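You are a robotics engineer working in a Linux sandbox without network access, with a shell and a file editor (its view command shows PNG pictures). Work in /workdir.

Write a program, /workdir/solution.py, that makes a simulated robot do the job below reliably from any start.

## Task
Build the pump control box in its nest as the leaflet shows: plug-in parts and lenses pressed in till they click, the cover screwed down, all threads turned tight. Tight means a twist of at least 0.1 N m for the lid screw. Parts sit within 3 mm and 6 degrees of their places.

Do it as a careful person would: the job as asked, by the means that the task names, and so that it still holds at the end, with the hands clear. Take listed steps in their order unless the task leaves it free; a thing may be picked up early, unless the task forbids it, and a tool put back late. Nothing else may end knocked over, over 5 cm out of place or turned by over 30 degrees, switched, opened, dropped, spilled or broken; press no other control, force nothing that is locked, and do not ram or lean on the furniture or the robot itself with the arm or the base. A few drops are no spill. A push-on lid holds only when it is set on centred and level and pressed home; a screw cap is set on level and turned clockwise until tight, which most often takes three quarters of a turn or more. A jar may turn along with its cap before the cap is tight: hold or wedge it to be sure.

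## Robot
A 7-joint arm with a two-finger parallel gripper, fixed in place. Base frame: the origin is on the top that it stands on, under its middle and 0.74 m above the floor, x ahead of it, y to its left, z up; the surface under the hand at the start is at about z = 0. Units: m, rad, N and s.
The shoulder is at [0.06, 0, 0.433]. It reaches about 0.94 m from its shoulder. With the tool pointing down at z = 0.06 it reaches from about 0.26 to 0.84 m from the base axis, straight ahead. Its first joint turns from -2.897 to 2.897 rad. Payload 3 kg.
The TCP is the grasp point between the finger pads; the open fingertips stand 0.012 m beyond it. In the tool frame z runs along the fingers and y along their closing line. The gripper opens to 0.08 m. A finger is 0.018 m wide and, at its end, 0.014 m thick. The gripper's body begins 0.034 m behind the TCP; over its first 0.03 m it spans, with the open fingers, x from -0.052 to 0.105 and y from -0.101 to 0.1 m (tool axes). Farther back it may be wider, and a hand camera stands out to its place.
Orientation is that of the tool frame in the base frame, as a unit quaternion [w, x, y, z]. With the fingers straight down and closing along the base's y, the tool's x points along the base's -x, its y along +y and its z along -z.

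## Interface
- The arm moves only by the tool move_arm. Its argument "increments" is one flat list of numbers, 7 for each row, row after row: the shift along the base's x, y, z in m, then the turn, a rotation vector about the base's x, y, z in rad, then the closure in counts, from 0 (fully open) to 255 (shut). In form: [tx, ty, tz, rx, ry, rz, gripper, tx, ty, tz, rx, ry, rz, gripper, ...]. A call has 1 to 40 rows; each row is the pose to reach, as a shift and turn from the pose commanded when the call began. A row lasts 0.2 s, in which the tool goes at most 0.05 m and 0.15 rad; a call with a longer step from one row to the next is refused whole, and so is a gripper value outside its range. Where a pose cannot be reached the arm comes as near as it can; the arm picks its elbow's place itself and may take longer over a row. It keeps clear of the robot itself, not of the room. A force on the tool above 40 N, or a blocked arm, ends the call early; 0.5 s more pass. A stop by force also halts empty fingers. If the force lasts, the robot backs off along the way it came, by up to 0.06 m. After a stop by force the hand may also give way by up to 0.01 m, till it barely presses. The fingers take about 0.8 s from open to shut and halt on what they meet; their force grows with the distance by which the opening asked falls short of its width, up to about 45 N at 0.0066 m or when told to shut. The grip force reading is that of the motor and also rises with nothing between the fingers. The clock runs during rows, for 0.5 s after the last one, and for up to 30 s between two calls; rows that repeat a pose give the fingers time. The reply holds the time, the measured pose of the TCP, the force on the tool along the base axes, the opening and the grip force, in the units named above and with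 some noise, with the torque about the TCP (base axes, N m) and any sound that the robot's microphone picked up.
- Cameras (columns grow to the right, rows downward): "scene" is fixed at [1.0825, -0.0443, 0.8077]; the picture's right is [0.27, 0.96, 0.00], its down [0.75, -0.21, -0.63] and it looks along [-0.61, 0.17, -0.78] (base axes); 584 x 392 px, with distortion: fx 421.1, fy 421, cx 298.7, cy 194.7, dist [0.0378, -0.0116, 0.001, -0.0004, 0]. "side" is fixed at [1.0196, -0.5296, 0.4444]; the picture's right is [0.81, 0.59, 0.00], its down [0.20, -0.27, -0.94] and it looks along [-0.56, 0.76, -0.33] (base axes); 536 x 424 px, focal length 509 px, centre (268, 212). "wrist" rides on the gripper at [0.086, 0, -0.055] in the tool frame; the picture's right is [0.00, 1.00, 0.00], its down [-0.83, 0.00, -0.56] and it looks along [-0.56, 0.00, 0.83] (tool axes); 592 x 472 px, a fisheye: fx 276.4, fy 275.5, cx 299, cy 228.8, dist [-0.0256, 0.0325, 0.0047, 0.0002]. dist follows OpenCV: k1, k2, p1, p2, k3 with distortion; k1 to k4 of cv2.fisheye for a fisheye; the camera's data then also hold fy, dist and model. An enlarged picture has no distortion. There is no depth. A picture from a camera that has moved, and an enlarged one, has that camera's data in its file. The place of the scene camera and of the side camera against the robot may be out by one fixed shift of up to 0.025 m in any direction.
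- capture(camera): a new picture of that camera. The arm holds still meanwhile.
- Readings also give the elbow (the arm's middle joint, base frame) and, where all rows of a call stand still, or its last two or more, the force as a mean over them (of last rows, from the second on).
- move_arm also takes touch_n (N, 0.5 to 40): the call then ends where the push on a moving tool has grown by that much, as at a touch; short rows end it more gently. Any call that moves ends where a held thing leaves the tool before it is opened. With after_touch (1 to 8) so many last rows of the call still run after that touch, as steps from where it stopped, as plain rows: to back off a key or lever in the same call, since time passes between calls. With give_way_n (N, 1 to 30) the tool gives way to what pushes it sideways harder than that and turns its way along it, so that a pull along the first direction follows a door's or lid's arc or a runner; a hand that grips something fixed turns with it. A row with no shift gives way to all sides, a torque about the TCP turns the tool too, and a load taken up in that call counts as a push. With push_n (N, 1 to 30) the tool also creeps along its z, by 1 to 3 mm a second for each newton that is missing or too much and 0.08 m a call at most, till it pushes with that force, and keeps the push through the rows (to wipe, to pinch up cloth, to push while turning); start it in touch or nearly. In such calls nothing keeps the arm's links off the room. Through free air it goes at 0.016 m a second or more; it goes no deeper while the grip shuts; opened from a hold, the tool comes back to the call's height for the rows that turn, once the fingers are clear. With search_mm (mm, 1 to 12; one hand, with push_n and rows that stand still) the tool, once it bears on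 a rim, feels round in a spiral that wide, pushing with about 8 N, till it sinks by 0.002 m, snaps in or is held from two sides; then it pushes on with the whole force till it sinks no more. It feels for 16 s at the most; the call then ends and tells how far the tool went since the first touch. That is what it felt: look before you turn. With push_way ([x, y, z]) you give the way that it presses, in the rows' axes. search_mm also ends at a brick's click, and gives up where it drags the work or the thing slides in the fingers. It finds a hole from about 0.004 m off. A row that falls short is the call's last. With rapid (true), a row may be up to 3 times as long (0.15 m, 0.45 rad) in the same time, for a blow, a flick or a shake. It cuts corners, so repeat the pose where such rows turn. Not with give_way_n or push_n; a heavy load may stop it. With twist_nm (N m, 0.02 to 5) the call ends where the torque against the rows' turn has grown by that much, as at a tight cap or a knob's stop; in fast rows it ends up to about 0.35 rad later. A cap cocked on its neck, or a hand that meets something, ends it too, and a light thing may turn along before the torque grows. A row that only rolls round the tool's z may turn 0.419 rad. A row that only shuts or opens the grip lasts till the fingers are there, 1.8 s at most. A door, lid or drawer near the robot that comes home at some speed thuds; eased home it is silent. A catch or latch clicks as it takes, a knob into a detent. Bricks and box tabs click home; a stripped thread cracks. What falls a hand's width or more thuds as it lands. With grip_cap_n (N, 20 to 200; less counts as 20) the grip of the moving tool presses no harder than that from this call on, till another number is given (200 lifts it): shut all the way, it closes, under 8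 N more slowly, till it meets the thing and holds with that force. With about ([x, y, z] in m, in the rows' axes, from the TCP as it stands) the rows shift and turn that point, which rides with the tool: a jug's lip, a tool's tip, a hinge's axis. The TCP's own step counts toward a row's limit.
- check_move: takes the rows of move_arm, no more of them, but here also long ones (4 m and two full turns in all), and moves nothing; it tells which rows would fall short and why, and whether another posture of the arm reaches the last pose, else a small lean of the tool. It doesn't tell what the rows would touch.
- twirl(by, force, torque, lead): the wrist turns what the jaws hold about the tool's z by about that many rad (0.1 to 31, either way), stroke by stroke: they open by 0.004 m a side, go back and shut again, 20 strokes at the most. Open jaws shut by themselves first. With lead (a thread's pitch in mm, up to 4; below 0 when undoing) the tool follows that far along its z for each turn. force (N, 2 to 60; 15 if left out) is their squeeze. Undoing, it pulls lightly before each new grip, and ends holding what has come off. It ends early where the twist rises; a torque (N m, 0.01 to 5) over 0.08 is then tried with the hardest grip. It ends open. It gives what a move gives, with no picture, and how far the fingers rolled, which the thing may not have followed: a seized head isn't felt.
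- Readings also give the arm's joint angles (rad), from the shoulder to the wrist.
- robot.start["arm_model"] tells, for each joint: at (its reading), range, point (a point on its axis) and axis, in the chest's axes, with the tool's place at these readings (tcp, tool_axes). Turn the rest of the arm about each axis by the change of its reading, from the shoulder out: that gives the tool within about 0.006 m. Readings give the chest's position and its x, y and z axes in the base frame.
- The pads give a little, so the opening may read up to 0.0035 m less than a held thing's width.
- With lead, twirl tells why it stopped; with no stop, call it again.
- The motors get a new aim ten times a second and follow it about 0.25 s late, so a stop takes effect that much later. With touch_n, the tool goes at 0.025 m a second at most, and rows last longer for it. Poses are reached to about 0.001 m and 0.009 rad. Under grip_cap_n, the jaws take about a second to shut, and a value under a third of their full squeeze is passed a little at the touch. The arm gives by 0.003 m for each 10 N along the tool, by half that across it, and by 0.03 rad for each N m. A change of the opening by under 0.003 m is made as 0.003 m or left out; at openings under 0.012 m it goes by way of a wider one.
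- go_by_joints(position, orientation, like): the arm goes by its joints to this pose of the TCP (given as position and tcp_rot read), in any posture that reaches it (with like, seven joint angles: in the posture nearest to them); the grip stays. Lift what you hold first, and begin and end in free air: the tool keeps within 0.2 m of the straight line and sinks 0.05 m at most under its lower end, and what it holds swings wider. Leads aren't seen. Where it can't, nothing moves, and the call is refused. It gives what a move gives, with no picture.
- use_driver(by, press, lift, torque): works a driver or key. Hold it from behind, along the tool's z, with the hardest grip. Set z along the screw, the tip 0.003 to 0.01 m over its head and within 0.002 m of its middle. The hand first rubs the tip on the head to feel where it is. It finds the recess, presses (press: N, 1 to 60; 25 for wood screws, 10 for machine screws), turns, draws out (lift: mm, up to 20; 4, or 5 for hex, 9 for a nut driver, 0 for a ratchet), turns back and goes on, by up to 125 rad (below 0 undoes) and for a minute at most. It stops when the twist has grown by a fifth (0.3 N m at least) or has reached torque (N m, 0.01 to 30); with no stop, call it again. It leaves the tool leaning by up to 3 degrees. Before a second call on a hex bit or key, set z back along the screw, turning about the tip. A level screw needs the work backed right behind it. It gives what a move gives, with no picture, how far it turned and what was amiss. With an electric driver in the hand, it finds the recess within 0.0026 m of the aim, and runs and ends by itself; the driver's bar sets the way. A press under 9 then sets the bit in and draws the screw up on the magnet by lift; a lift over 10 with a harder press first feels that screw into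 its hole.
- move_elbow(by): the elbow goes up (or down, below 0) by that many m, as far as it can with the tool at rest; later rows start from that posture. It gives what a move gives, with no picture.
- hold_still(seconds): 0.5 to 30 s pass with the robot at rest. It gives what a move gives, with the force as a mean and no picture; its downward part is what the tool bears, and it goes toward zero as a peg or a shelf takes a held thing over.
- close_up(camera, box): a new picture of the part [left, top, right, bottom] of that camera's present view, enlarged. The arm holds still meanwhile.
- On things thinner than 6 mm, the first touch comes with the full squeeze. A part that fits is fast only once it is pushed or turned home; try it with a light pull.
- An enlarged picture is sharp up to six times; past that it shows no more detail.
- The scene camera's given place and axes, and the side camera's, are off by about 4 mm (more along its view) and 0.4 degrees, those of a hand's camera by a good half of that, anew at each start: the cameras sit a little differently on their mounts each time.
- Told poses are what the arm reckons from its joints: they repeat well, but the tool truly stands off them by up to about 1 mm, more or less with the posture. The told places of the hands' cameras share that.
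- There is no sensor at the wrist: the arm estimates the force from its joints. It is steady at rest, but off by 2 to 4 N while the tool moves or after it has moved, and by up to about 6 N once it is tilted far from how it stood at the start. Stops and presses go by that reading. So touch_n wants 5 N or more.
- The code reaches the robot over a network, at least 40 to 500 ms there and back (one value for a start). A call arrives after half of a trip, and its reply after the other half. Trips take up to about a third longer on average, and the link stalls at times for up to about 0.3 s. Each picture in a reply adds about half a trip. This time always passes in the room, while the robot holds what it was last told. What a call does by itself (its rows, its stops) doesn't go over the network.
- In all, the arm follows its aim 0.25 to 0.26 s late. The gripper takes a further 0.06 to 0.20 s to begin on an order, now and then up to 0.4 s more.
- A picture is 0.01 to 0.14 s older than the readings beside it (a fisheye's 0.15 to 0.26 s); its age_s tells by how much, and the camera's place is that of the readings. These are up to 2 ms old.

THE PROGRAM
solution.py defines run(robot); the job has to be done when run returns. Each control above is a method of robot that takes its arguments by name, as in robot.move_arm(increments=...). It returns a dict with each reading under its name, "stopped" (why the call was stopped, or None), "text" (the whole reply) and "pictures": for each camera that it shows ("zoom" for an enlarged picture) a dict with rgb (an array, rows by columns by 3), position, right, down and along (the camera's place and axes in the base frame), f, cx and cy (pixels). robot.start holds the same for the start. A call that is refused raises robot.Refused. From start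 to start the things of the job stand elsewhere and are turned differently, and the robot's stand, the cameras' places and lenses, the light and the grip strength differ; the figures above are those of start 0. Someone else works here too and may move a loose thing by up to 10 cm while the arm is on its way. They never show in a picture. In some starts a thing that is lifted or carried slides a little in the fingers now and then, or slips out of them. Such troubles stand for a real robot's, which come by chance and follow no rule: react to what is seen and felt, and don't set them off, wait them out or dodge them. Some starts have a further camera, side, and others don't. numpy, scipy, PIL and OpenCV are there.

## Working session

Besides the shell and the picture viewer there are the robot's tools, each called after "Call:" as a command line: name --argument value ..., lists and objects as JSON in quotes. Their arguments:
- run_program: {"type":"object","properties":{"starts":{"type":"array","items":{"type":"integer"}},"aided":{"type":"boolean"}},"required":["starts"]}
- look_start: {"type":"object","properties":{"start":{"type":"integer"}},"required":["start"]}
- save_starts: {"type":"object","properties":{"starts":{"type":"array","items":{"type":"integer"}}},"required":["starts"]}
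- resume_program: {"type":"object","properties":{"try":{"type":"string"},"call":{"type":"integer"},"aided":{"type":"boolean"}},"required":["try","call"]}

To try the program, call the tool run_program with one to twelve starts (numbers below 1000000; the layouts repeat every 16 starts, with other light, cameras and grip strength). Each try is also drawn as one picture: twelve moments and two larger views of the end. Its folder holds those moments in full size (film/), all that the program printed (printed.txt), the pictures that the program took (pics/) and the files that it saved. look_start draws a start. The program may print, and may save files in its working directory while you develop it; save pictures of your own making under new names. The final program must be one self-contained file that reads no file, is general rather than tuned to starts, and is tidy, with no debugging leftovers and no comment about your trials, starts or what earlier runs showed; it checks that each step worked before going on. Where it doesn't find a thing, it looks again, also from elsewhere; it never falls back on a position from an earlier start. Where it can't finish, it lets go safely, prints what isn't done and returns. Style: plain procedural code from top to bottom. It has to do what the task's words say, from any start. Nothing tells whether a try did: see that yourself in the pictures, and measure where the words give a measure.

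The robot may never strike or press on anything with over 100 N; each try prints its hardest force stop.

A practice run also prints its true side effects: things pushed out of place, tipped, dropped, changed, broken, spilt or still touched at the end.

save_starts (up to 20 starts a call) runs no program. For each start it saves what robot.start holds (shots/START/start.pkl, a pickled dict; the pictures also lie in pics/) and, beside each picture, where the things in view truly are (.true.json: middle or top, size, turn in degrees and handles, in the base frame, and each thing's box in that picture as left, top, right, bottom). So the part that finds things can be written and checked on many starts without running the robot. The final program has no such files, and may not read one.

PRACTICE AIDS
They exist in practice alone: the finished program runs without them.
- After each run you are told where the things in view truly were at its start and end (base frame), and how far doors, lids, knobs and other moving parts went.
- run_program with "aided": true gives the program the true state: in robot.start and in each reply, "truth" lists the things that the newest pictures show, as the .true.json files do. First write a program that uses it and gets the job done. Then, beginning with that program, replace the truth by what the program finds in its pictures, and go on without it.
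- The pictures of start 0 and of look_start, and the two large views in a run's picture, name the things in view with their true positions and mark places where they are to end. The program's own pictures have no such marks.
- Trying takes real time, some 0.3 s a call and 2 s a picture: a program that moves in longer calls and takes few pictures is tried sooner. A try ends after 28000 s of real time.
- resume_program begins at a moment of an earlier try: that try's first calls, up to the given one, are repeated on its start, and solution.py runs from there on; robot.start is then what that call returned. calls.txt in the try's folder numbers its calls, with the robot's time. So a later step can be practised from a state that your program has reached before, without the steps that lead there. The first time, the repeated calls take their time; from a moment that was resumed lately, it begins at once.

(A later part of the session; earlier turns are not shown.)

```bash
cd /workdir; cat src/f_world.py; cat dev/hooks.py; cat dev/mk.sh dev/lg.sh dev/sum.sh
```

```text
# ---------------------------------------------------------------- what lies where

KINDS = ["cover", "base", "leaflet", "board", "driver", "strip", "relay", "module", "motor plug", "mains plug",
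         "fuse", "fuse", "grommet", "grommet", "grommet", "capacitor", "sensor plug",
         "green lens", "red lens", "screw", "screw"]
LATTICE, FINE_LATTICE = (np.array(list(itertools.product(np.linspace(-1, 1, n), repeat=3))) for n in (5, 13))


def new_thing(number, kind):
    """sure: it was last seen at its pose; doubt: how poor that look was; loose: it stands free;
    fallen: it may lie anyhow; done: it is built in; stood: the poses from which it was taken off the bench;
    spoilt: the tool poses from which taking it went wrong; seats: the poses that it has if it drops into a free seat;
    voids: the places where it was felt for in vain."""
    return SimpleNamespace(number=number, kind=kind, form=SHAPES[kind], pose=None, doubt=np.inf, sure=False,
                           loose=kind not in ("base", "strip", "driver", "leaflet"), fallen=False, done=False,
                           stood=[], spoilt=[], seats=[], voids=[])


def things(kind):
    return [thing for thing in cell.things if thing.kind == kind]


def is_small(thing):
    return thing.form.radius < 50


def middle_of(thing):
    return apply(thing.pose, thing.form.middle)


def lose(thing):
    thing.sure, thing.fallen = False, True


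def posture(pose):
    """0 for a thing that stands upright, 1 for one that lies, 2 for one on its head."""
    return int(round(1 - pose[2, 2]))


def lowest(thing, pose):
    return apply(pose, thing.form.skin)[:, 2].min()


def toppling(thing, pose):
    """The least turn that makes a thing rest flat, as a rotation vector."""
    up = pose[2, :3]
    rests = [np.r_[np.copysign(rest[2, :2], up[:2]) if thing.form.repeat else norm(rest[2, :2]) * unit(up[:2]), rest[2, 2]]
             for rest in thing.form.rests]
    return swing(pose[:3, :3] @ max(rests, key=lambda rest: rest @ up), Z)


def laid_flat(thing, pose, floor=0.0):
    pose = turned(apply(pose, thing.form.middle), rot(toppling(thing, pose))) @ pose
    return shifted(pose, (floor - lowest(thing, pose)) * Z)


def is_perched(thing):
    return norm(toppling(thing, thing.pose)) > 0.005


def obstacles(*skipped):
    """The solids and poses of all that stands about."""
    fixed = [(STAND, np.eye(4)), (BACKDROP, cell.base.pose)] if cell.base.sure else [(STAND, np.eye(4))]
    return fixed + [(thing.form.solids, thing.pose) for thing in cell.things
                    if thing.pose is not None and thing not in (cell.held, *skipped)]


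def screens(view, thing):
    """All that may hide a thing in a view."""
    held = [(cell.held.form.solids, view.tool @ cell.grip)] if cell.held not in (None, thing) else []
    doubted = [other for other in cell.things if not other.sure]
    return obstacles(thing, *doubted) + held


def is_sharp(view, form, place):
    """Whether a shape at that place is within a view, and large enough there to be told."""
    ray = place - view.pose[:3, 3]
    return in_sight(view, place[None])[0] and form.radius * view.f[0] / norm(ray) > 26


def on_bench(place):
    x, y, _ = apply(inv(cell.base.pose), place) if cell.base.sure else (0, 0, 0)
    return -640 < x < 560 and -290 < y < 380 and norm(place[:2]) < 1050


def note_pose(thing, pose, view):
    """Takes a measured pose over, unless a nearer or steeper look has told the same."""
    ray = apply(pose, thing.form.middle) - view.pose[:3, 3]
    doubt = norm(ray) ** 3 / ray[2] ** 2
    if not thing.sure or doubt < 1.3 * thing.doubt or norm(pose[:3, 3] - thing.pose[:3, 3]) > max(3, doubt / 100):
        thing.pose, thing.doubt = pose, doubt
    thing.sure = True


def recheck(view, thing):
    """Measures a thing anew. Gives whether it is still there, or None if the view can't tell."""
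    if not is_sharp(view, thing.form, middle_of(thing)):
        return None
    others = screens(view, thing)
    result = fit([view], thing.form, thing.pose, (4, 4, 0, 0, 0, 4), (4, 3, 2, 1, 0.6, 0.6), others)
    if result.shown < 0.5:
        return None
    if result.support < 0.6 and is_small(thing):
        place = middle_of(thing) * [1, 1, 0]
        result = match(view, thing.form, place, 10, [shifted(thing.pose, -place)], others)
    if result.support < 0.5:
        return None if result.shown < 0.7 else False
    note_pose(thing, result.pose, view)
    return True


def unexplained(view, thing):
    """The pixels that have a thing's colour and belong to nothing that is known."""
    mask = (tint(view, thing.form.signs[0][0]) > 0.5).astype(np.uint8)
    if thing.form.colour == "grey":
        mask &= cv2.morphologyEx(view.soft[..., 1], cv2.MORPH_GRADIENT, np.ones((3, 3))) > 0.6
    known = [(STAND, np.eye(4)), (hand_solids(view.gap), view.tool)]
    for other in cell.things:
        if other.sure:
            floor = thing.fallen and not is_small(other) and other.form.colour != thing.form.colour
            known.append((other.form.solids[int(floor):], view.tool @ cell.grip if other is cell.held else other.pose))
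    for solids, T in known:
        for solid in solids:
            corners = apply(T, solid[:3] + (solid[3:6] + 2) * LATTICE)
            corners = corners[unit(corners - view.pose[:3, 3]) @ view.pose[:3, 2] > 0.15]
            if len(corners) > 2:
                cv2.fillConvexPoly(mask, cv2.convexHull(project(view, corners).astype(np.int32)), 0)
    return mask


def floor_under(view, spot, rise):
    """The place on the highest floor over which a pixel shows something, rise mm above it."""
    places = [ground(view, spot, rise) - rise * Z]
    for host in cell.things:
        if host.sure and host.kind in ("base", "board", "cover", "strip") and host is not cell.held:
            floor = host.form.solids[0]
            place = ground(view, spot, host.pose[2, 3] + floor[2] + floor[5] + rise) - rise * Z
            if (np.abs(apply(inv(host.pose), place) - floor[:3]) < floor[3:6])[:2].all():
                places.append(place)
    return max(places, key=lambda place: place[2])


def rests_of(thing):
    """The ways in which a thing may rest. A screw does not stand on its tip."""
    return thing.form.rests[thing.kind == "screw":] if thing.fallen else thing.form.rests[:1]


def patches(view, thing):
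    """The places where a view shows a patch of a thing's colour and size."""
    form = thing.form
    rise = np.mean([apply(rest, form.middle)[2] for rest in rests_of(thing)])
    scale = view.f[0] / (1.2 * (view.pose[2, 3] - rise))
    if form.radius * scale < 20:
        return []
    bridge = np.ones((int(form.gaps / 2 * scale) * 2 + 1,) * 2)
    _, _, sizes, spots = cv2.connectedComponentsWithStats(cv2.morphologyEx(unexplained(view, thing), cv2.MORPH_CLOSE, bridge))
    places = []
    for area, spot in zip(sizes[1:, cv2.CC_STAT_AREA], spots[1:]):
        place = floor_under(view, spot, rise) if thing.fallen else ground(view, spot, rise) - rise * Z
        area = area * (norm(place + rise * Z - view.pose[:3, 3]) / view.f[0]) ** 2
        if form.patch < area < 12 * form.radius ** 2 and on_bench(place) and is_sharp(view, form, place + rise * Z):
            places.append(place)
    return places


def collides(thing, pose):
    """Whether the body of a thing at that pose would be inside something that is known to be there."""
    solid = thing.form.solids[thing.form.handle]
    points = apply(pose, solid[:3] + 0.7 * solid[3:6] * LATTICE)
    return lowest(thing, pose) < -3 or any((depth_in(other.form.solids, apply(inv(other.pose), points)) < 0).mean() > 0.05
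                                           for other in cell.things if other.sure and other not in (thing, cell.held))


def shade_agrees(view, form, pose):
    """Black and grey things of a size are told apart by whether they are dark all over."""
    dark = np.percentile(sample(view, tint(view, "black"), apply(pose, form.signs[0][1])), 20) > 0.6
    return form.colour in HUES or dark == (form.colour == "black")


def seek(view, thing):
    """Looks for a thing among the patches of a view that nothing else explains."""
    form, others, found = thing.form, screens(view, thing), []
    for place in patches(view, thing):
        if thing.sure and norm(place - thing.pose[:3, 3]) > 130:
            continue
        result = match(view, form, place, 6 + form.radius * (0.8 if thing.fallen else 0.5), rests_of(thing), others)
        signed = in_sight(view, apply(result.pose, form.signs[-1][1]), others).mean() > 0.5
        apt = not is_small(thing) or (shade_agrees(view, form, result.pose) and not collides(thing, result.pose))
        if signed and apt and result.shown > 0.5 and result.support > (0.68 if thing.sure else 0.58):
            found.append(result)
    if found:
        thing.sure = False
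        note_pose(thing, max(found, key=lambda result: result.support).pose, view)
        if thing.kind == "strip":
            for part, x in zip(things("green lens") + things("red lens") + things("screw"), (0, 45, 90, 135)):
                part.pose, part.sure, part.loose = thing.pose @ at(x, 0, 4), True, False


def scan(view):
    """Checks the loose things that a view shows, and looks in it for those that are missing or have moved."""
    open_cases = []
    for thing in cell.things:
        if thing is not cell.held and (thing.loose or not thing.sure):
            there = recheck(view, thing) if thing.sure else False
            thing.sure = there is not False
            if there is False or (there is None and is_small(thing)):
                open_cases.append(thing)
    for thing in sorted(open_cases, key=lambda thing: thing.sure):
        if thing.fallen or thing.kind not in ("green lens", "red lens", "screw"):
            seek(view, thing)


def standing_out(view, thing, place, alone):
    """How surely each pixel has a thing's colour and differs from what is usual round it.

    Where the thing is taken to lie alone, all that is longer than it is left out.
    """
    def shrunk(layer):
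        return cv2.resize(layer, None, fx=zoom, fy=zoom, interpolation=cv2.INTER_AREA)

    zoom = 8 * norm(place - view.pose[:3, 3]) / (view.f[0] * thing.form.radius)
    sure = tint(view, thing.form.colour)
    if is_small(thing):
        usual = np.sqrt(cv2.resize(cv2.medianBlur(shrunk(view.rgb), 41), view.size).astype(np.float32))
        sure = sure * ramp(norm(view.soft - usual, axis=2), 0.5, 1.5).astype(np.float32)
    if alone:
        offsets = np.stack(np.meshgrid(*[np.arange(-14, 15)] * 2), -1)
        rods = [(abs(offsets @ toward(angle)[:2]) < 0.6) & (norm(offsets, axis=2) < 14.5) for angle in np.arange(12) * np.pi / 12]
        longer = np.max([cv2.morphologyEx(shrunk(sure), cv2.MORPH_OPEN, rod.astype(np.uint8)) for rod in rods], 0)
        sure = sure * ramp(cv2.resize(cv2.dilate(longer, np.ones((3, 3))), view.size), 0.7, 0.2)
    return sure


def is_borne(thing, points, reach):
    """Whether any of the points is within reach of the bench, or of something else that a thing can lie on."""
    return min(points[:, 2].min(), room_round(points, np.zeros(len(points)), [thing, *things("leaflet")])) < reach


def lumps(views, thing, place, alone):
    """Where, near a place, several views agree on a lump of a thing's colour, the largest first."""
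    step, radius = 3.0 if is_small(thing) else 8.0, thing.form.radius
    steps = step * np.arange(-34, 35)
    grid = np.stack(np.meshgrid(place[0] + steps, place[1] + steps, np.arange(2, 100, step), indexing="ij"), -1)
    signs = np.array([sample(view, standing_out(view, thing, place, alone), grid) for view in views])
    likely = signs.sum(0) > 1
    seen = np.array([in_sight(view, grid[likely], screens(view, thing)) for view in views])
    solid = np.zeros(likely.shape)
    solid[likely] = ((seen * signs[:, likely]).sum(0) / np.maximum(seen.sum(0), 2.5)) ** 4
    found = []
    for _ in range(6):
        mass = uniform_filter(solid, int(radius / step) + 1, mode="constant")
        near = norm(grid - grid.reshape(-1, 3)[mass.argmax()], axis=-1) < radius
        if step ** 3 * solid[near].sum() > 0.05 * thing.form.size.prod():
            found.append(solid[near] @ grid[near] / solid[near].sum())
        solid[near] = 0
    return [lump for lump in found if is_borne(thing, lump[None], radius)][:3]


def make_out(views, thing, place):
    """Finds from several views how a fallen thing lies near a place, be it flat or perched on something."""
    def is_likely(result):
        borne = result.support > 0.75 or is_borne(thing, apply(result.pose, form.skin), 4)
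        void = any(norm(apply(result.pose, form.middle) - spot) < 8 for spot in thing.voids)
        return borne and result.support > (0.7 if void else 0.55) and result.shown > 0.35 and not collides(thing, result.pose)

    form, others = thing.form, screens(views[0], thing)
    seeds = [lumps(views, thing, place, alone) for alone in (False, True)] + [[place + 30 * Z] * (not is_small(thing))]
    seeds = [middle_of(thing)] * thing.sure + [seed for rank in range(3) for some in seeds for seed in some[rank:rank + 1]]
    found = list(filter(is_likely, (fit(views, form, pose, (4,) * 6, (3, 2, 1, 0.6, 0.6), others)
                                    for pose in (thing.pose, *thing.seats))))
    for number, seed in enumerate(seeds):
        if all(norm(seed - tried) > 0.3 * form.radius for tried in seeds[:number]):
            found += filter(is_likely, match_in_space(views, form, seed, others))
        if any(result.support > 0.72 and result.shown > 0.6 for result in found):
            break
    thing.sure = bool(found)
    if found:
        best = max(found, key=merit)
        floor, tilt = lowest(thing, best.pose), norm(toppling(thing, best.pose))
        flat = fit(views, form, laid_flat(thing, best.pose, floor * (floor > 3)), (4, 4, floor > 3, 0, 0, 4), (2, 1, 0.6, 0.6), others)
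        is_flat = tilt * form.radius < 3 or flat.support > best.support - 0.05
        thing.pose, thing.doubt = flat.pose if is_flat else best.pose, 100


# ================================================================ development hooks
import pickle, time, sys, traceback, os
np.set_printoptions(precision=1, suppress=True, linewidth=200)
DEV = SimpleNamespace(n=0, t=0, calls=0, fits=[], t0=time.time())
def P(*a):
    with open('log.txt', 'a') as f: f.write(' '.join(map(str, ('%4.0f c%d' % (DEV.t, DEV.calls), *a))) + '\n')
def xyy(T): return np.array([*T[:3, 3], np.degrees(heading(T[:3, 0]))])
def six(T): return np.r_[T[:3, 3], np.degrees(rotvec(T[:3, :3]))]
_note = note
def note(r):
    DEV.t = r.get('t', DEV.t); DEV.calls += 1
    _note(r)
    if r.get('truth') and r.get('pictures'): DEV.truth = r['truth']
    with open('trace.txt', 'a') as f:
        who = [x.name for x in traceback.extract_stack()[-6:-1] if x.name not in ('g', 'send', '<module>')][-2:]
        lean = wrist_roll(cell.tool) if hasattr(cell, 'shoulder') else (0, np.zeros(3))
        f.write('c%d %.1f %s %s roll %.2f lean %s gap %.1f F %s q %s %s\n' % (DEV.calls, DEV.t, '/'.join(who), cell.tool[:3, 3], lean[0], np.degrees(lean[1][:2]), cell.gap, cell.force,
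                np.round(r.get('joint angles', []), 2).tolist(), ' '.join(l for l in str(r.get('text')).split('\n') if 'short' in l or 'reach' in l)[:300]))
    if 'fingers rolled' in r: P('   twirl', r['fingers rolled'], r.get('strokes'), cell.tool[:3, 3], cell.force)
    if r.get('stopped') or r.get('heard'): P('   >>', str(r.get('stopped'))[:150], r.get('heard') or '', cell.tool[:3, 3], 'gap %.1f' % cell.gap, cell.force)
    return r
def state():
    ix = lambda t: None if t is None else t.number
    return dict(things=[{k: v for k, v in vars(t).items() if k != 'form'} for t in getattr(cell, 'things', [])], held=ix(cell.held),
                **{k: getattr(cell, k, None) for k in ('shoulder', 'eye', 'grey', 'grip', 'width', 'opening', 'aim', 'mount', 'tool', 'gap')})
_view_of = view_of
def view_of(p):
    v = _view_of(p); DEV.n += 1; v.n = DEV.calls - 1
    cv2.imwrite('v%03d.png' % v.n, v.rgb[:, :, ::-1])
    pickle.dump(({k: x for k, x in vars(v).items() if k not in ('soft', 'tints', 'rgb')}, state()), open('v%03d.pkl' % v.n, 'wb'))
    return v
def wrapf(name, show):
    f = globals()[name]
    def g(*a, **k):
        t = time.process_time(); r = f(*a, **k); s = show(r, *a, **k)
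        if s is not None: P(name, s, '(%.1fs)' % (time.process_time() - t) if time.process_time() - t > 1.5 else '')
        return r
    globals()[name] = g
_fit = fit
def fit(views, form, pose, *a, **k):
    r = _fit(views, form, pose, *a, **k)
    who = sys._getframe(1); who = who.f_back if who.f_code.co_name == '<genexpr>' else who
    DEV.fits.append(r.support); DEV.best = max(DEV.fits[-3:])
    if who.f_code.co_name not in ('match', 'recheck', 'measure', 'see_in_seat', 'match_in_space', 'make_out', '<listcomp>'):
        P('   fit', who.f_code.co_name, [n for n in SHAPES if SHAPES[n] is form][0], 'v%d' % views[0].n, '%.2f/%.2f' % (r.support, r.shown), six(inv(pose) @ r.pose))
    return r
_scan = scan
def scan(v):
    t = time.process_time(); old = {x.number: (x.sure, x.pose) for x in cell.things}; _scan(v); o = []
    for x in cell.things:
        s, p = old[x.number]
        if s and not x.sure: o.append('LOST ' + x.kind)
        elif x.sure and (not s or norm((p - x.pose)[:3, 3]) > 3): o.append(('MOVED ' if s else '') + x.kind + str(xyy(x.pose).round().astype(int)) + ('' if posture(x.pose) == 0 or x.kind == 'leaflet' else ' P%d' % posture(x.pose)))
    if o or time.process_time() - t > 3: P('scan v%d' % v.n, '; '.join(o), '(%.1fs)' % (time.process_time() - t))
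wrapf('calibrate', lambda r, v: f'{len(v)} base {xyy(cell.base.pose)} eye {cell.eye[:3, 3]} {np.degrees(rotvec(cell.eye[:3, :3])).round(2).tolist()} mounts {np.array([(inv(w.tool) @ w.told)[:3, 3] for w in v[:3]]).ravel()}')
wrapf('choose_grip', lambda r, t, h, s: 'none' if r[0] is None else f'{t.kind} at {xyy(t.pose)} yaw {np.degrees(heading(-r[0].tool[:3, 0])):.0f} pitch {np.degrees(np.arcsin(r[0].tool[2, 0])):.0f} side {np.degrees(np.arcsin(r[0].tool[2, 1])):.0f} w {r[0].width:.0f} d {r[0].depth:.0f} open {r[0].opening:.0f} askew {r[0].rough} final {bool(r[1].host)} short {r[1].short} P{posture(t.pose)}>{posture(r[1].place)}')
wrapf('press', lambda r, f, **k: f'{f} {cell.tool[:3, 3]} F {cell.force}' if f > 4 else None)
_bear = bear
def bear(f, *a):
    n = DEV.calls; _bear(f, *a)
    if f > 6: P('bear', f, DEV.calls - n, cell.tool[:3, 3], 'F', cell.force)
wrapf('feel_in', lambda r, t, w: f'{r} proud {standing_proud(w):.1f}')
wrapf('take', lambda r, *a: f'gap {cell.gap:.1f}')
wrapf('press_with_fingertips', lambda r, *a: '%.1f' % r)
wrapf('see_in_seat', lambda r, t, s: f'v{DEV.calls - 1} {DEV.best:.2f} {six(inv(s) @ t.pose)}')
def truth_of(t):
    names = {'grommet': 'cable grommet', 'board': 'control board', 'cover': 'control box cover', 'fuse': 'fuse carrier', 'relay': 'motor relay', 'module': 'program module', 'capacitor': 'plug-in capacitor', 'green lens': 'green lamp lens', 'red lens': 'red lamp lens', 'screw': 'lid screw'}
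    return [np.round(1000 * np.array(x.get('centre', x.get('top'))), 1).tolist() for x in DEV.truth if x['name'] == names.get(t.kind, t.kind)]
DEV.truth = []
_make_out = make_out
def make_out(vs, t, p):
    pickle.dump((state(), [v.n for v in vs], t.number, p, truth_of(t)), open('m%03d.pkl' % (DEV.calls - 1), 'wb'))
    t0 = time.process_time(); _make_out(vs, t, p)
    s = _fit(vs, t.form, t.pose, (0.01,) * 6, (0.6,), screens(vs[0], t)) if t.sure else None
    P('make_out', t.kind, [v.n for v in vs], 'at', p.round(), *((middle_of(t), 'P%d tilt %.0f' % (posture(t.pose), np.degrees(norm(toppling(t, t.pose)))), '%.2f/%.2f' % (s.support, s.shown)) if t.sure else ('NONE',)), 'true', truth_of(t), '(%.0fs)' % (time.process_time() - t0))
wrapf('drag_free', lambda r, t: f'{xyy(t.pose)}')
_check_grip = check_grip
def check_grip(v, t):
    g = cell.grip; DEV.fits = []; _check_grip(v, t); P('check_grip v%d kept %.2f slid %.2f' % (v.n, DEV.fits[0], max(DEV.fits[1:])), (cell.grip - g)[:3, 3], np.degrees(rotvec(cell.grip[:3, :3] @ g[:3, :3].T)))
_build_in = build_in
def build_in(kind, host, seat):
    pickle.dump(state(), open('s%03d.pkl' % (DEV.calls - 1), 'wb')); P('====', kind, 'real %.0f' % (time.time() - DEV.t0)); _build_in(kind, host, seat)
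_run = run
def run(robot):
    try: _run(robot)
    except Exception: traceback.print_exc(file=sys.stdout)
    P('END real %.0f' % (time.time() - DEV.t0))
    sys.stdout.write('real %.0f ' % (time.time() - DEV.t0) + ' | '.join(DEV.said)[-500:] + '\n')
DEV.said = []
def print(*a):
    DEV.said.append('c%d ' % DEV.calls + ' '.join(map(str, a))[:70]); P('PRINT', *a)
wrapf('untangle', lambda r: f'{np.round(cell.joints, 2).tolist()}')
cd /workdir; cat src/*.py > /tmp/sol.py
if [ "$1" != final ]; then cat dev/hooks.py >> /tmp/sol.py; [ -n "$1" ] && cat "$1" >> /tmp/sol.py; fi
cp /tmp/sol.py solution.py; python3 -m py_compile solution.py && wc -l solution.py
# lg.sh run_dir_glob from_call to_call [width]
awk -v a=$2 -v b=$3 '{c=substr($2,2)+0; if (c>=a && c<=b) print}' /workdir/runs/$1/log.txt | sed 's/(the readings are.*stop)//; s/; the commanded pose[^[]* \(snap\|thud\|click\)/ \1/; s/; the commanded pose[^[]*/ /; s/askew False //; s/final True short 0//; s/the force on the tool changed by as much as was asked/TOUCH/; s/the force on the tool passed its limit/LIMIT/; s/stopped in row/row/; s/^ *[0-9]* //; s/press_with_fingertips/tips/; s/choose_grip/grip/; s/  */ /g' | cut -c1-${4:-170}
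# sum.sh rundir : one line per step
sh /workdir/dev/lg.sh $1 0 5000 ${2:-90} | grep "====\|row\|PRINT\|thud\|MOVED\|LOST\|END\|crack\|final False" | awk '/====/{printf "%s%s%s ", (p?"\n":""), substr($3,1,4), $1; p=0; next} {printf "\n   %s", $0; p=1}'; echo
```

```bash
cd /workdir; cat src/b_shapes.py; grep -n "" runs/041_start75/trace.txt | sed -n '1,3p'; grep -n -E "^ ?4[45][0-9] |^ ?46[0-5] " runs/041_start75/trace.txt | cut -c1-260 | head -40
```

```text
# ---------------------------------------------------------------- shapes

def block(x, y, low, high, length, width, corner=0.0, edge=0.0, foot=None):
    """An upright block: its middle, its half sizes, the radius of its corners, of its upper and of its lower edges."""
    return [x, y, (low + high) / 2, length / 2, width / 2, (high - low) / 2, max(corner, edge), edge,
            edge if foot is None else foot]


def drum(x, y, low, high, diameter, edge=0.0, foot=None):
    return block(x, y, low, high, diameter, diameter, diameter / 2, edge, foot)


def girdle(half_x, half_y, corner, spacing):
    """Points round a rounded rectangle, and the outward direction at each."""
    a, b = half_x - corner, half_y - corner
    ends = np.cumsum([0, 2 * b, np.pi / 2 * corner, 2 * a, np.pi / 2 * corner])
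    count = max(4, int(ends[-1] / spacing))
    along = (np.arange(count) + 0.5) / count * ends[-1]
    turn = np.interp(along, ends, np.array([0, 0, 1, 1, 2]) * np.pi / 2)
    out = np.c_[np.cos(turn), np.sin(turn), 0 * turn]
    points = corner * out + np.c_[np.interp(along, ends, [a, a, a, -a, -a]),
                                  np.interp(along, ends, [-b, b, b, b, b]), 0 * turn]
    return np.r_[points, -points], np.r_[out, -out]


def edges_of(solid, owner, spacing):
    """Rows of: point on the core, normals of the two faces that meet there, direction, radius, owner."""
    middle, (hx, hy, hz, corner, edge, foot), rows = np.array(solid[:3]), solid[3:], []
    for up, radius in ((-1, foot), (1, edge)):
        step = min(spacing, (hx + hy) / 3) * (1 - radius / max(hx, hy))
        ring = zip(*girdle(hx - radius, hy - radius, corner - radius, step))
        if hz == 0:
            return [[*(middle + p), *Z, *-Z, *np.cross(Z, out), 0, -1] for p, out in ring]
        rows += [[*(middle + p + up * (hz - radius) * Z), *(up * Z), *out, *np.cross(Z, out), radius, owner] for p, out in ring]
    heights = np.arange(foot - hz + min(spacing / 2, hz - edge), hz - edge, spacing)
    return rows + [[*(middle + [i * (hx - corner), j * (hy - corner), z]), *(i * X), *(j * Y), *Z, corner, owner]
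                   for i in (-1, 1) for j in (-1, 1) for z in heights]


def skin_of(solids, spacing):
    """Points on the sides and the underside of solids."""
    points = []
    for solid in solids:
        ring = girdle(solid[3], solid[4], solid[6], spacing)[0]
        heights = np.linspace(-solid[5], solid[5], 2 + int(2 * solid[5] / spacing))
        points += [ring + solid[:3] + z * Z for z in heights] + [ring / 2 + solid[:3] - solid[5] * Z]
    return np.vstack(points)


def shape(solids, colour, marks=(), extras=(), signs=(), repeat=2 * np.pi, rolls=(), **handling):
    """Solids and flat marks are matched in pictures, extras only take up room, signs are coloured spots.

    repeat is the turn after which it looks the same; rolls are the turns that lay it down;
    most_tilt bounds its tilt after a fall; patch is the least area of its colour, which may have gaps of some width.
    handling: the solid to take it by, how far the fingers may overlap that and how hard they
    may squeeze, the depth of its seat, how far the hand may lean there, the push that it takes, and whether it clicks.
    """
    solids = np.array(solids, float)
    low, high = (solids[:, :3] - solids[:, 3:6]).min(0), (solids[:, :3] + solids[:, 3:6]).max(0)
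    radius, middle = norm(high - low) / 2, (low + high) / 2
    edges = [row for owner, solid in enumerate([*solids, *marks]) for row in edges_of(solid, owner, radius / 16)]
    skin = skin_of(solids, radius / 10)
    rests = [frame(-(R @ middle) * [1, 1, 0] - (skin @ R[2]).min() * Z, R)
             for R in map(rot, np.radians([(0, 0, 0), *rolls]))]
    return SimpleNamespace(solids=np.array([*solids, *extras], float), matched=len(solids), edges=np.array(edges),
                           skin=skin, size=high - low, middle=middle, radius=radius, colour=colour,
                           signs=signs or [(colour, middle + 0.7 * (skin[::7] - middle))], repeat=repeat, rests=rests,
                           **{"patch": 0.15 * radius ** 2, "gaps": 0.3 * radius, "handle": 0, "clicks": False,
                              "squeeze": 200, "lean": 0.02, "push": 14, "most_tilt": 0.7 if radius > 50 else np.pi,
                              **handling})


def plug(length, width, height, colour):
    return shape([block(0, 0, 8, height, length, width, edge=1.0), block(0, 0, 0, 8, length - 3, width - 3)], colour,
                 repeat=np.pi, rolls=[(90, 0, 0), (0, 90, 0), (180, 0, 0)], overlaps=(14, 10, 7, 5), entry=9, lean=0.62,
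                 push=32, clicks=True)


def lens(colour):
    return shape([drum(0, 0, 6, 20, 16.4, edge=6.2, foot=0), drum(0, 0, 0, 6, 11.1, foot=1.3)], colour,
                 repeat=0, rolls=[(90, 0, 0), (180, 0, 0)], overlaps=(12.2,), entry=6, push=32, clicks=True)


def streak(x0, x1, y, z):
    return np.linspace((x0, y, z), (x1, y, z), 9)


SHAPES = {
    "mains plug": plug(26, 12, 25, "orange"),
    "motor plug": plug(33, 12, 25, "green"),
    "sensor plug": plug(19, 12, 25, "grey"),
    "fuse": plug(28, 10, 24, "red"),
    "module": plug(35, 8, 32, "yellow"),
    "relay": plug(29, 17, 36, "blue"),
    "capacitor": shape([drum(0, 0, 8, 43, 28, edge=1.0), drum(0, 0, 0, 8, 23)], "grey",
                       repeat=0, rolls=[(90, 0, 0), (180, 0, 0)], overlaps=(14, 10, 7), entry=9, push=32, clicks=True),
    "grommet": shape([block(0, 0, 0, 18, 20.5, 10.9), *(block(0, y, 0, 18, 26, 3.55) for y in (-3.73, 3.73))], "black",
                     repeat=np.pi, rolls=[(90, 0, 0), (0, 90, 0)], overlaps=(12, 8, 5), squeeze=20, entry=18, lean=0.36,
                     most_tilt=1.6),
    "green lens": lens("green"),
    "red lens": lens("red"),
    "screw": shape([drum(0, 0, 20, 24, 10.8, edge=0.8), drum(0, 0, 0, 20, 6)], "grey",
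                   repeat=0, rolls=[(83, 0, 0), (180, 0, 0)], overlaps=(3.6,), entry=16, push=6, lean=1.1),
}

THREAD = 4      # how far a screw goes down on its thread

SOCKETS = [("relay", 46, 34), ("capacitor", -46, 32), ("module", 0, 36), ("fuse", -46, -4), ("fuse", 46, -4),
           ("sensor plug", 46, -40), ("motor plug", 0, -40), ("mains plug", -46, -40)]

SHAPES["board"] = shape(
    [block(0, 0, 0, 2, 150, 114, corner=3), block(0, -4, 2, 28, 28, 20),
     *(block(x, y, 2, 11, *(SHAPES[kind].size[:2] + 2.6), corner=15.3 * (kind == "capacitor")) for kind, x, y in SOCKETS)],
    "green", marks=[drum(x, y, 2, 2, 6) for x in (-68, 68) for y in (-50, 50)],
    signs=[("green", np.r_[streak(-60, 60, 53, 2), streak(-60, 60, -53, 2), streak(-70, 70, 14, 2)]),
           ("yellow", np.r_[streak(-16, 16, 31.7, 10), streak(-16, 16, 40.3, 10)])],
    handle=1, overlaps=(14, 10), entry=8, lean=0.36)

SHAPES["cover"] = shape(
    [block(0, 0, 0, 42, 200, 152, corner=5, edge=2), block(0, 0, 42, 58, 82, 37, edge=2)], "teal",
    marks=[*(drum(x, 0, 42, 42, 6.4) for x in (-86, 86)), *(drum(x, -48, 42, 42, 12) for x in (-26, 26)),
           block(0, 50, 42, 42, 36.6, 14)],
    signs=[("teal", np.r_[streak(-80, 80, 30, 42), streak(-80, 80, -30, 42)]),
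           ("teal", np.r_[streak(-16, 16, -45, 42), streak(-16, 16, -55, 42)]),
           ("lemon", np.r_[streak(-16, 16, 45, 42), streak(-16, 16, 55, 42)])],
    patch=8000, gaps=6, handle=1, overlaps=(13, 10), entry=14, lean=0.36)

SHAPES["base"] = shape(
    [block(0, 0, 10, 14, 200, 152, corner=5), block(0, 74.5, 14, 32, 192, 3),
     *(block(x, 0, 14, 32, 3, 144) for x in (-98.5, 98.5)),
     *(block(x, -74.5, 14, 32, length, 3) for x, length in ((-76.25, 39.5), (-23, 25), (23, 25), (76.25, 39.5))),
     *(drum(x, 0, 14, 70.7, 12) for x in (-86, 86))], "teal",
    marks=[*(drum(x, 0, 70.7, 70.7, 5.2) for x in (-86, 86)),
           *(drum(x, y, 20, 20, 9.8) for x in (-68, 68) for y in (-42, 58))],
    extras=[block(0, 3.3, 0, 10, 242, 186.5), *(block(x, y, 14, 40, 12, 12) for x in (-91, 91) for y in (-67, 67)),
            *(drum(x, y, 10, 16, 13) for x in (-112, 112) for y in (-60, 87)), block(0, 80.5, 10, 18, 160, 8),
            *(block(side * 104.5, 11, 10, 18, 8, 102) for side in (-1, 1)),
            *(block(side * 82, -80.5, 10, 18, 21, 8) for side in (-1, 1))],
    patch=22000, gaps=6)

SHAPES["strip"] = shape([block(67.5, 0, 0, 8, 167, 32, corner=4), block(112.5, 0, 8, 14, 74, 24, corner=3)], "white",
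                        signs=[("green", streak(-3, 3, 0, 18)), ("red", streak(42, 48, 0, 18))], patch=100)
SHAPES["driver"] = shape([block(0, 0, 0, 65, 70, 106)], "black", repeat=np.pi,
                         extras=[drum(0, 0, 65, 125, 36), block(0, 0, 110, 250, 56, 56, corner=12)],
                         signs=[("black", streak(-30, 30, 0, 30)),
                                *(("orange", np.r_[streak(-15, 15, -10, z), streak(-15, 15, 10, z)]) for z in (200, 140))])
SHAPES["leaflet"] = shape([block(0, 0, -1, 0, 422, 303)], "white",
                          signs=[("teal", np.r_[streak(-185, -20, 75, 0), streak(130, 175, -22, 0)]),
                                 ("teal", np.r_[streak(-180, 190, -92, 0), streak(-160, 190, -125, 0)]),
                                 ("grey", np.vstack([streak(-200, 200, y, 0) for y in (-147, -60, 31, 135)]))])
SHAPES["base"].rests = SHAPES["strip"].rests = [np.eye(4)]
SHAPES["leaflet"].rests = [frame(135 * Z, rot(np.radians(60) * X))]

# The robot's stand, in its base frame, and the wall and cartons at the back of the bench, in the nest's frame.
STAND = np.array([block(-62, 40, 65, 100, 418, 350), block(20, 0, 100, 245, 230, 190, corner=90),
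                  drum(60, 0, 100, 520, 120), drum(-200, 150, 0, 900, 120)])
BACKDROP = np.array([block(0, 490, 0, 900, 1400, 100), *(block(x, 400, 0, 120, 220, 110) for x in (-540, 540))])


def hand_solids(opening):
    """What of the hand hides things from its camera, in the tool frame."""
    return np.array([block(0, 0, -110, -31, 30, 204),
                     *(block(0, side * (opening / 2 + 7), -7, 12.5, 19, 14) for side in (-1, 1)),
                     *(block(0, side * (opening / 2 + 16), -35, -7, 24, 30) for side in (-1, 1))])


def depth_in(solids, points):
    """The distance of points from the nearest solid, below zero inside it."""
    q = np.abs(points[:, None] - solids[:, :3]) - solids[:, 3:6]
    flat = q[..., :2] + solids[:, 6:7]
    side = norm(np.maximum(flat, 0), axis=-1) + np.minimum(flat.max(-1), 0) - solids[:, 6]
    return (np.hypot(np.maximum(side, 0), np.maximum(q[..., 2], 0)) + np.minimum(np.maximum(side, q[..., 2]), 0)).min(1)


def blocked(solids, points, eye):
    """For each point and each solid, whether the solid lies between the point and the eye."""
    half = solids[:, 3:6] + 0.03 - 0.12 * solids[:, 6:7] * [1, 1, 0]
    ray = (eye - points + 1e-9)[:, None]
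    middle, spread = (solids[:, :3] - points[:, None]) / ray, half / np.abs(ray)
    return np.maximum((middle - spread).max(-1), 0) < np.minimum((middle + spread).min(-1), 1)
1:c1 0.0 run/begin [636.  217.2 265.3] roll 0.00 lean [0. 0.] gap 80.0 F [0. 0. 0.] q [0.34, 0.41, 0.02, 1.96, -0.01, 0.77, 0.37] 
2:c2 1.8 find_nest/move [635.7 217.  380. ] roll -0.36 lean [ 0.  -0.1] gap 80.0 F [-1.2  3.4 -1.2] q [0.34, 0.25, 0.02, 1.88, -0.01, 1.01, 0.36] 
3:c3 4.2 travel/move [440.6 177.3 380.3] roll 0.00 lean [0.1 0. ] gap 80.0 F [-0.6  2.1 -1.2] q [0.37, -0.32, 0.06, 2.56, 0.03, 0.91, -0.02] 
```

```bash
cd /workdir; grep -E "^c4(4[5-9]|5[0-9]|6[0-5]) " runs/041_start75/trace.txt | cut -c1-200; sh dev/lg.sh 041_start75 425 470
```

```text
c445 1275.3 bear/bear [475.3 218.6  89. ] roll -0.33 lean [ 0.4 -1.1] gap 15.8 F [ 6.6  5.5 11. ] q [0.69, 0.56, -0.13, 2.42, 0.4, 0.16, 0.03] 
c446 1277.3 bear/bear [475.4 218.6  88.3] roll -0.33 lean [ 0.1 -1.3] gap 16.0 F [ 4.2  2.9 23.2] q [0.7, 0.56, -0.13, 2.42, 0.39, 0.16, 0.04] 
c447 1279.0 bear/bear [475.5 218.5  88.1] roll -0.33 lean [ 0.1 -1.3] gap 16.0 F [ 1.3  1.4 32.4] q [0.7, 0.56, -0.14, 2.42, 0.39, 0.16, 0.04] 
c448 1280.7 bear/bear [475.5 218.6  88.3] roll -0.33 lean [ 0.1 -1.1] gap 16.0 F [7.9 3.5 9.4] q [0.7, 0.56, -0.13, 2.42, 0.39, 0.16, 0.04] 
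c449 1281.9 bear/bear [474.1 218.   89. ] roll -0.33 lean [ 0.2 -0.9] gap 16.0 F [5.5 5.1 5. ] q [0.69, 0.56, -0.13, 2.42, 0.39, 0.16, 0.04] 
c450 1283.2 bear/bear [473.9 218.   89.2] roll -0.33 lean [ 0.2 -0.9] gap 16.0 F [5.7 4.1 3. ] q [0.69, 0.56, -0.13, 2.42, 0.39, 0.17, 0.04] 
c451 1285.1 let_go/set_fingers [473.8 218.2  89.3] roll -0.33 lean [ 0.1 -0.7] gap 19.8 F [2.6 2.2 0.6] q [0.69, 0.55, -0.13, 2.42, 0.39, 0.17, 0.04] 
c452 1287.5 let_go/move [473.2 216.8 143.2] roll -0.33 lean [ 0.1 -0.7] gap 19.8 F [0.1 1.4 0.5] q [0.78, 0.39, -0.24, 2.48, 0.31, 0.28, 0.1] 
c453 1288.8 enlarge/steady [473.1 216.8 143. ] roll -0.33 lean [ 0.1 -0.7] gap 19.8 F [0.1 1.4 0.5] q [0.78, 0.39, -0.24, 2.48, 0.31, 0.28, 0.1] 
c454 1288.8 view_for/enlarge [473.1 216.8 143. ] roll -0.33 lean [ 0.1 -0.7] gap 19.8 F [0.1 1.4 0.5] q [] 
c455 1291.9 travel/move [476.9 217.  139.3] roll -1.00 lean [ 0.  -0.4] gap 0.0 F [1.8 2.4 0.7] q [0.91, 0.43, -0.35, 2.45, 0.47, 0.31, 0.66] 
c456 1293.8 settle/move [477.8 217.1 110. ] roll -1.00 lean [ 0.  -0.4] gap 0.0 F [ 2.5  4.  -0.2] q [0.84, 0.51, -0.27, 2.42, 0.53, 0.26, 0.61] 
c457 1296.3 press_with_fingertips/press [478.2 217.6 105. ] roll -1.00 lean [-0.  -0.5] gap 0.0 F [2.  0.7 5.8] q [0.83, 0.53, -0.26, 2.41, 0.55, 0.24, 0.6] 
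c458 1298.6 press_with_fingertips/press [478.9 218.2 108. ] roll -1.00 lean [ 0.2 -0.5] gap 0.2 F [1.2 1.7 5.5] q [0.83, 0.52, -0.26, 2.41, 0.54, 0.25, 0.6] 
c459 1299.8 recover/set_fingers [478.9 218.2 107. ] roll -1.00 lean [ 0.3 -0.6] gap 6.0 F [1.9 2.3 2.3] q [0.83, 0.52, -0.26, 2.41, 0.54, 0.24, 0.6] 
c460 1301.5 build_in/recover [478.4 218.7 145.9] roll -1.00 lean [ 0.3 -0.6] gap 6.0 F [1.1 2.9 0.9] q [0.91, 0.41, -0.36, 2.46, 0.46, 0.32, 0.67] 
c461 1303.4 travel/move [482.2 214.8 170.5] roll -1.19 lean [-0.3  0.1] gap 6.0 F [1.1 1.7 0.3] q [1.0, 0.36, -0.47, 2.46, 0.41, 0.39, 0.9] 
c462 1304.7 enlarge/steady [482.1 214.8 170.5] roll -1.19 lean [-0.3  0.1] gap 6.0 F [0.9 1.4 0.4] q [1.0, 0.36, -0.47, 2.46, 0.41, 0.39, 0.9] 
c463 1304.7 examine/enlarge [482.1 214.8 170.5] roll -1.19 lean [-0.3  0.1] gap 6.0 F [0.9 1.4 0.4] q [] 
c464 1311.5 travel/move [480.9 221.8 169.6] roll 0.40 lean [ 0.  -0.1] gap 6.0 F [ 1.2  1.9 -0.1] q [0.69, 0.32, -0.18, 2.47, 0.16, 0.36, -0.51] 
c465 1312.9 enlarge/steady [480.9 221.8 169.7] roll 0.40 lean [ 0.  -0.1] gap 6.0 F [ 1.4  1.9 -0.1] q [0.69, 0.32, -0.18, 2.47, 0.16, 0.36, -0.51] 
c428 take gap 15.6 
c431 check_grip v430 kept 0.51 slid 0.54 [ 0. -0. -0.6] [0. 0. 0.]
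c431 fit line_up cover v430 0.66/0.59 [ 1.9 -1.2 0. 0. 0. 0.3]
c434 press 6 [476.5 217.2 94.6] F [1.8 2.1 2. ] 
c435 >> row 9: it sank and bears again, or is held from two sides [470.3 218.1 95.6] gap 15.6 [1.7 1.4 2.6]
c435 press 9 [470.3 218.1 95.6] F [1.7 1.4 2.6] 
c435 feel_in False proud 8.1 
c439 check_grip v438 kept 0.47 slid 0.56 [0. 0. 0.] [0. 0. 0.]
c439 fit line_up cover v438 0.52/0.57 [1.3 0.2 0. 0. 0. 0.2]
c441 press 6 [478.6 217.7 96.1] F [3.7 0.5 4.4] 
c442 >> row 9: it sank and bears again, or is held from two sides [473.8 216.8 94.5] gap 15.8 [1.8 1. 2.1]
c442 press 9 [473.8 216.8 94.5] F [1.8 1. 2.1] 
c447 bear 32 5 [475.5 218.5 88.1] F [ 1.3 1.4 32.4]
c450 feel_in True proud 1.7 
c454 see_in_seat v453 0.66 [-0.7 -0.6 1.8 -0. 0. 0. ] 
c458 >> row 8: LIMIT at 82 N [478.9 218.2 108. ] gap 0.2 [1.2 1.7 5.5]
c458 PRINT red lens: the hand has met something hard
```

```bash
cd /workdir; cat dev/z.py; sh dev/lg.sh 041_start75 380 428; sh dev/lg.sh 041_start75 458 560
```

```text
exec(open('/workdir/dev/off.py').read())
def crop(run,n,place,r=30,size=520,gain=1.0,over=None):
    v=load(run,n); c=project(v,place); h=r*v.f[0]/norm(place-v.pose[:3,3]); s=size/2/h
    M=np.c_[s*np.eye(2),size/2-s*c]
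    im=cv2.warpAffine((255*np.clip(gain*(v.rgb/255.)**0.6,0,1)).astype(np.uint8)[:,:,::-1].copy(),M,(size,size),flags=cv2.INTER_CUBIC)
    for form,pose in (over or []):
        e=outline(v,form,pose)
        for u in e.spots: cv2.circle(im,tuple(((u@M[:,:2].T+M[:,2])*16).astype(int)),16,(255,0,255),-1,cv2.LINE_AA,4)
    return label(im,'v%d'%n)
c380 >> row 7: TOUCH [521.1 70.4 19.7] gap 15.8 [0.8 1.8 0.3]
c386 scan v385 red lens[520 69 0 4] (0.9s)
c395 make_out red lens [385, 388, 391, 394] at [520. 69. 0.] [519.6 69.4 10. ] P0 tilt 0 0.79/1.00 true [[520.0, 70.0, 10.0]] (7s)
c395 grip red lens at [519.6 69.4 0. -1.6] yaw -162 pitch -0 side -0 w 16 d 12 open 23 P0>0 (2.1s)
c398 grip red lens at [519.6 69.4 0. -1.6] yaw -162 pitch -0 side -0 w 16 d 12 open 23 P0>0 (2.0s)
c402 take gap 15.6 (4.4s)
c402 DROP red lens lift [520. 69. 64.]
c405 PRINT red lens: dropped
c410 scan v409 red lens[537 97 0 10] (1.1s)
c421 make_out red lens [409, 414, 417, 420] at [521. 69. 0.] [536.9 96.2 10. ] P0 tilt 0 0.64/1.00 true [[537.0, 97.0, 10.0]] (7s)
c421 grip red lens at [536.9 96.2 0. -47.1] yaw 82 pitch 0 side -0 w 16 d 12 open 23 P0>0 
c424 grip red lens at [536.9 96.2 0. -47.1] yaw 82 pitch 0 side -0 w 16 d 12 open 23 P0>0 
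c428 take gap 15.6 
c458 >> row 8: LIMIT at 82 N [478.9 218.2 108. ] gap 0.2 [1.2 1.7 5.5]
c458 PRINT red lens: the hand has met something hard
c472 make_out red lens [462, 465, 468, 471] at [478. 218. 0.] [477.4 216.7 82. ] P1 tilt 25 0.62/1.00 true [[478.0, 217.0, 82.0]] (8s)
c472 grip red lens at [486.3 218.4 86.3 -88. ] yaw 11 pitch -10 side 0 w 16 d 5 open 24 askew True final False short 0 P1>1 (8.8s)
c477 grip red lens at [486.3 218.4 86.3 -88. ] yaw 11 pitch -10 side 0 w 16 d 5 open 24 askew True final False short 0 P1>1 (8.7s)
c481 take gap 15.6 (17.8s)
c491 scan v490 red lens[429 64 8 101] P1 (0.9s)
c501 make_out red lens [490, 494, 497, 500] at [440. 70. 0.] [439.3 65.5 8.2] P1 tilt 0 0.67/1.00 true [[439.0, 66.0, 9.0]] (8s)
c501 grip red lens at [429.4 63.8 8.2 -80.1] yaw 10 pitch 45 side 0 w 16 d 8 open 24 final False short 0 P1>0 (8.5s)
c505 grip red lens at [429.4 63.8 8.2 -80.1] yaw 10 pitch 45 side 0 w 16 d 8 open 24 final False short 0 P1>0 (7.9s)
c509 take gap 15.6 (16.6s)
c518 scan v517 red lens[442 68 0 -4] (1.0s)
c528 make_out red lens [517, 521, 524, 527] at [440. 70. 0.] [441.8 67.9 10. ] P0 tilt 0 0.78/1.00 true [[442.0, 68.0, 10.0]] (8s)
c528 grip red lens at [441.8 67.9 0. -54.4] yaw 60 pitch -0 side -0 w 16 d 12 open 28 final False short 0 P0>0 (3.2s)
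c531 grip red lens at [441.8 67.9 0. -54.4] yaw 60 pitch -0 side -0 w 16 d 12 open 28 final False short 0 P0>0 (3.2s)
c535 take gap 15.6 (6.6s)
c538 >> row 7: TOUCH [480.9 25.3 19.9] gap 15.6 [-0.7 1.1 0.6]
c544 scan v543 red lens[481 25 0 4] (1.0s)
c554 make_out red lens [543, 546, 550, 553] at [481. 25. 0.] [481. 25. 10.] P0 tilt 0 0.71/1.00 true [[481.0, 25.0, 10.0]] (7s)
c554 grip red lens at [481. 25. 0. -8.9] yaw -37 pitch 0 side -0 w 16 d 12 open 28 final False short 0 P0>0 (3.1s)
c557 scan v556 MOVED red lens[513 62 0 4] (1.0s)
c557 grip red lens at [513.2 62. -0. 4.1] yaw -26 pitch 0 side 0 w 16 d 12 open 28 final False short 0 P0>0 (3.2s)
c560 grip red lens at [513.1 61.8 -0. 3.9] yaw -26 pitch 0 side 0 w 16 d 12 open 28 final False short 0 P0>0 (3.3s)
```

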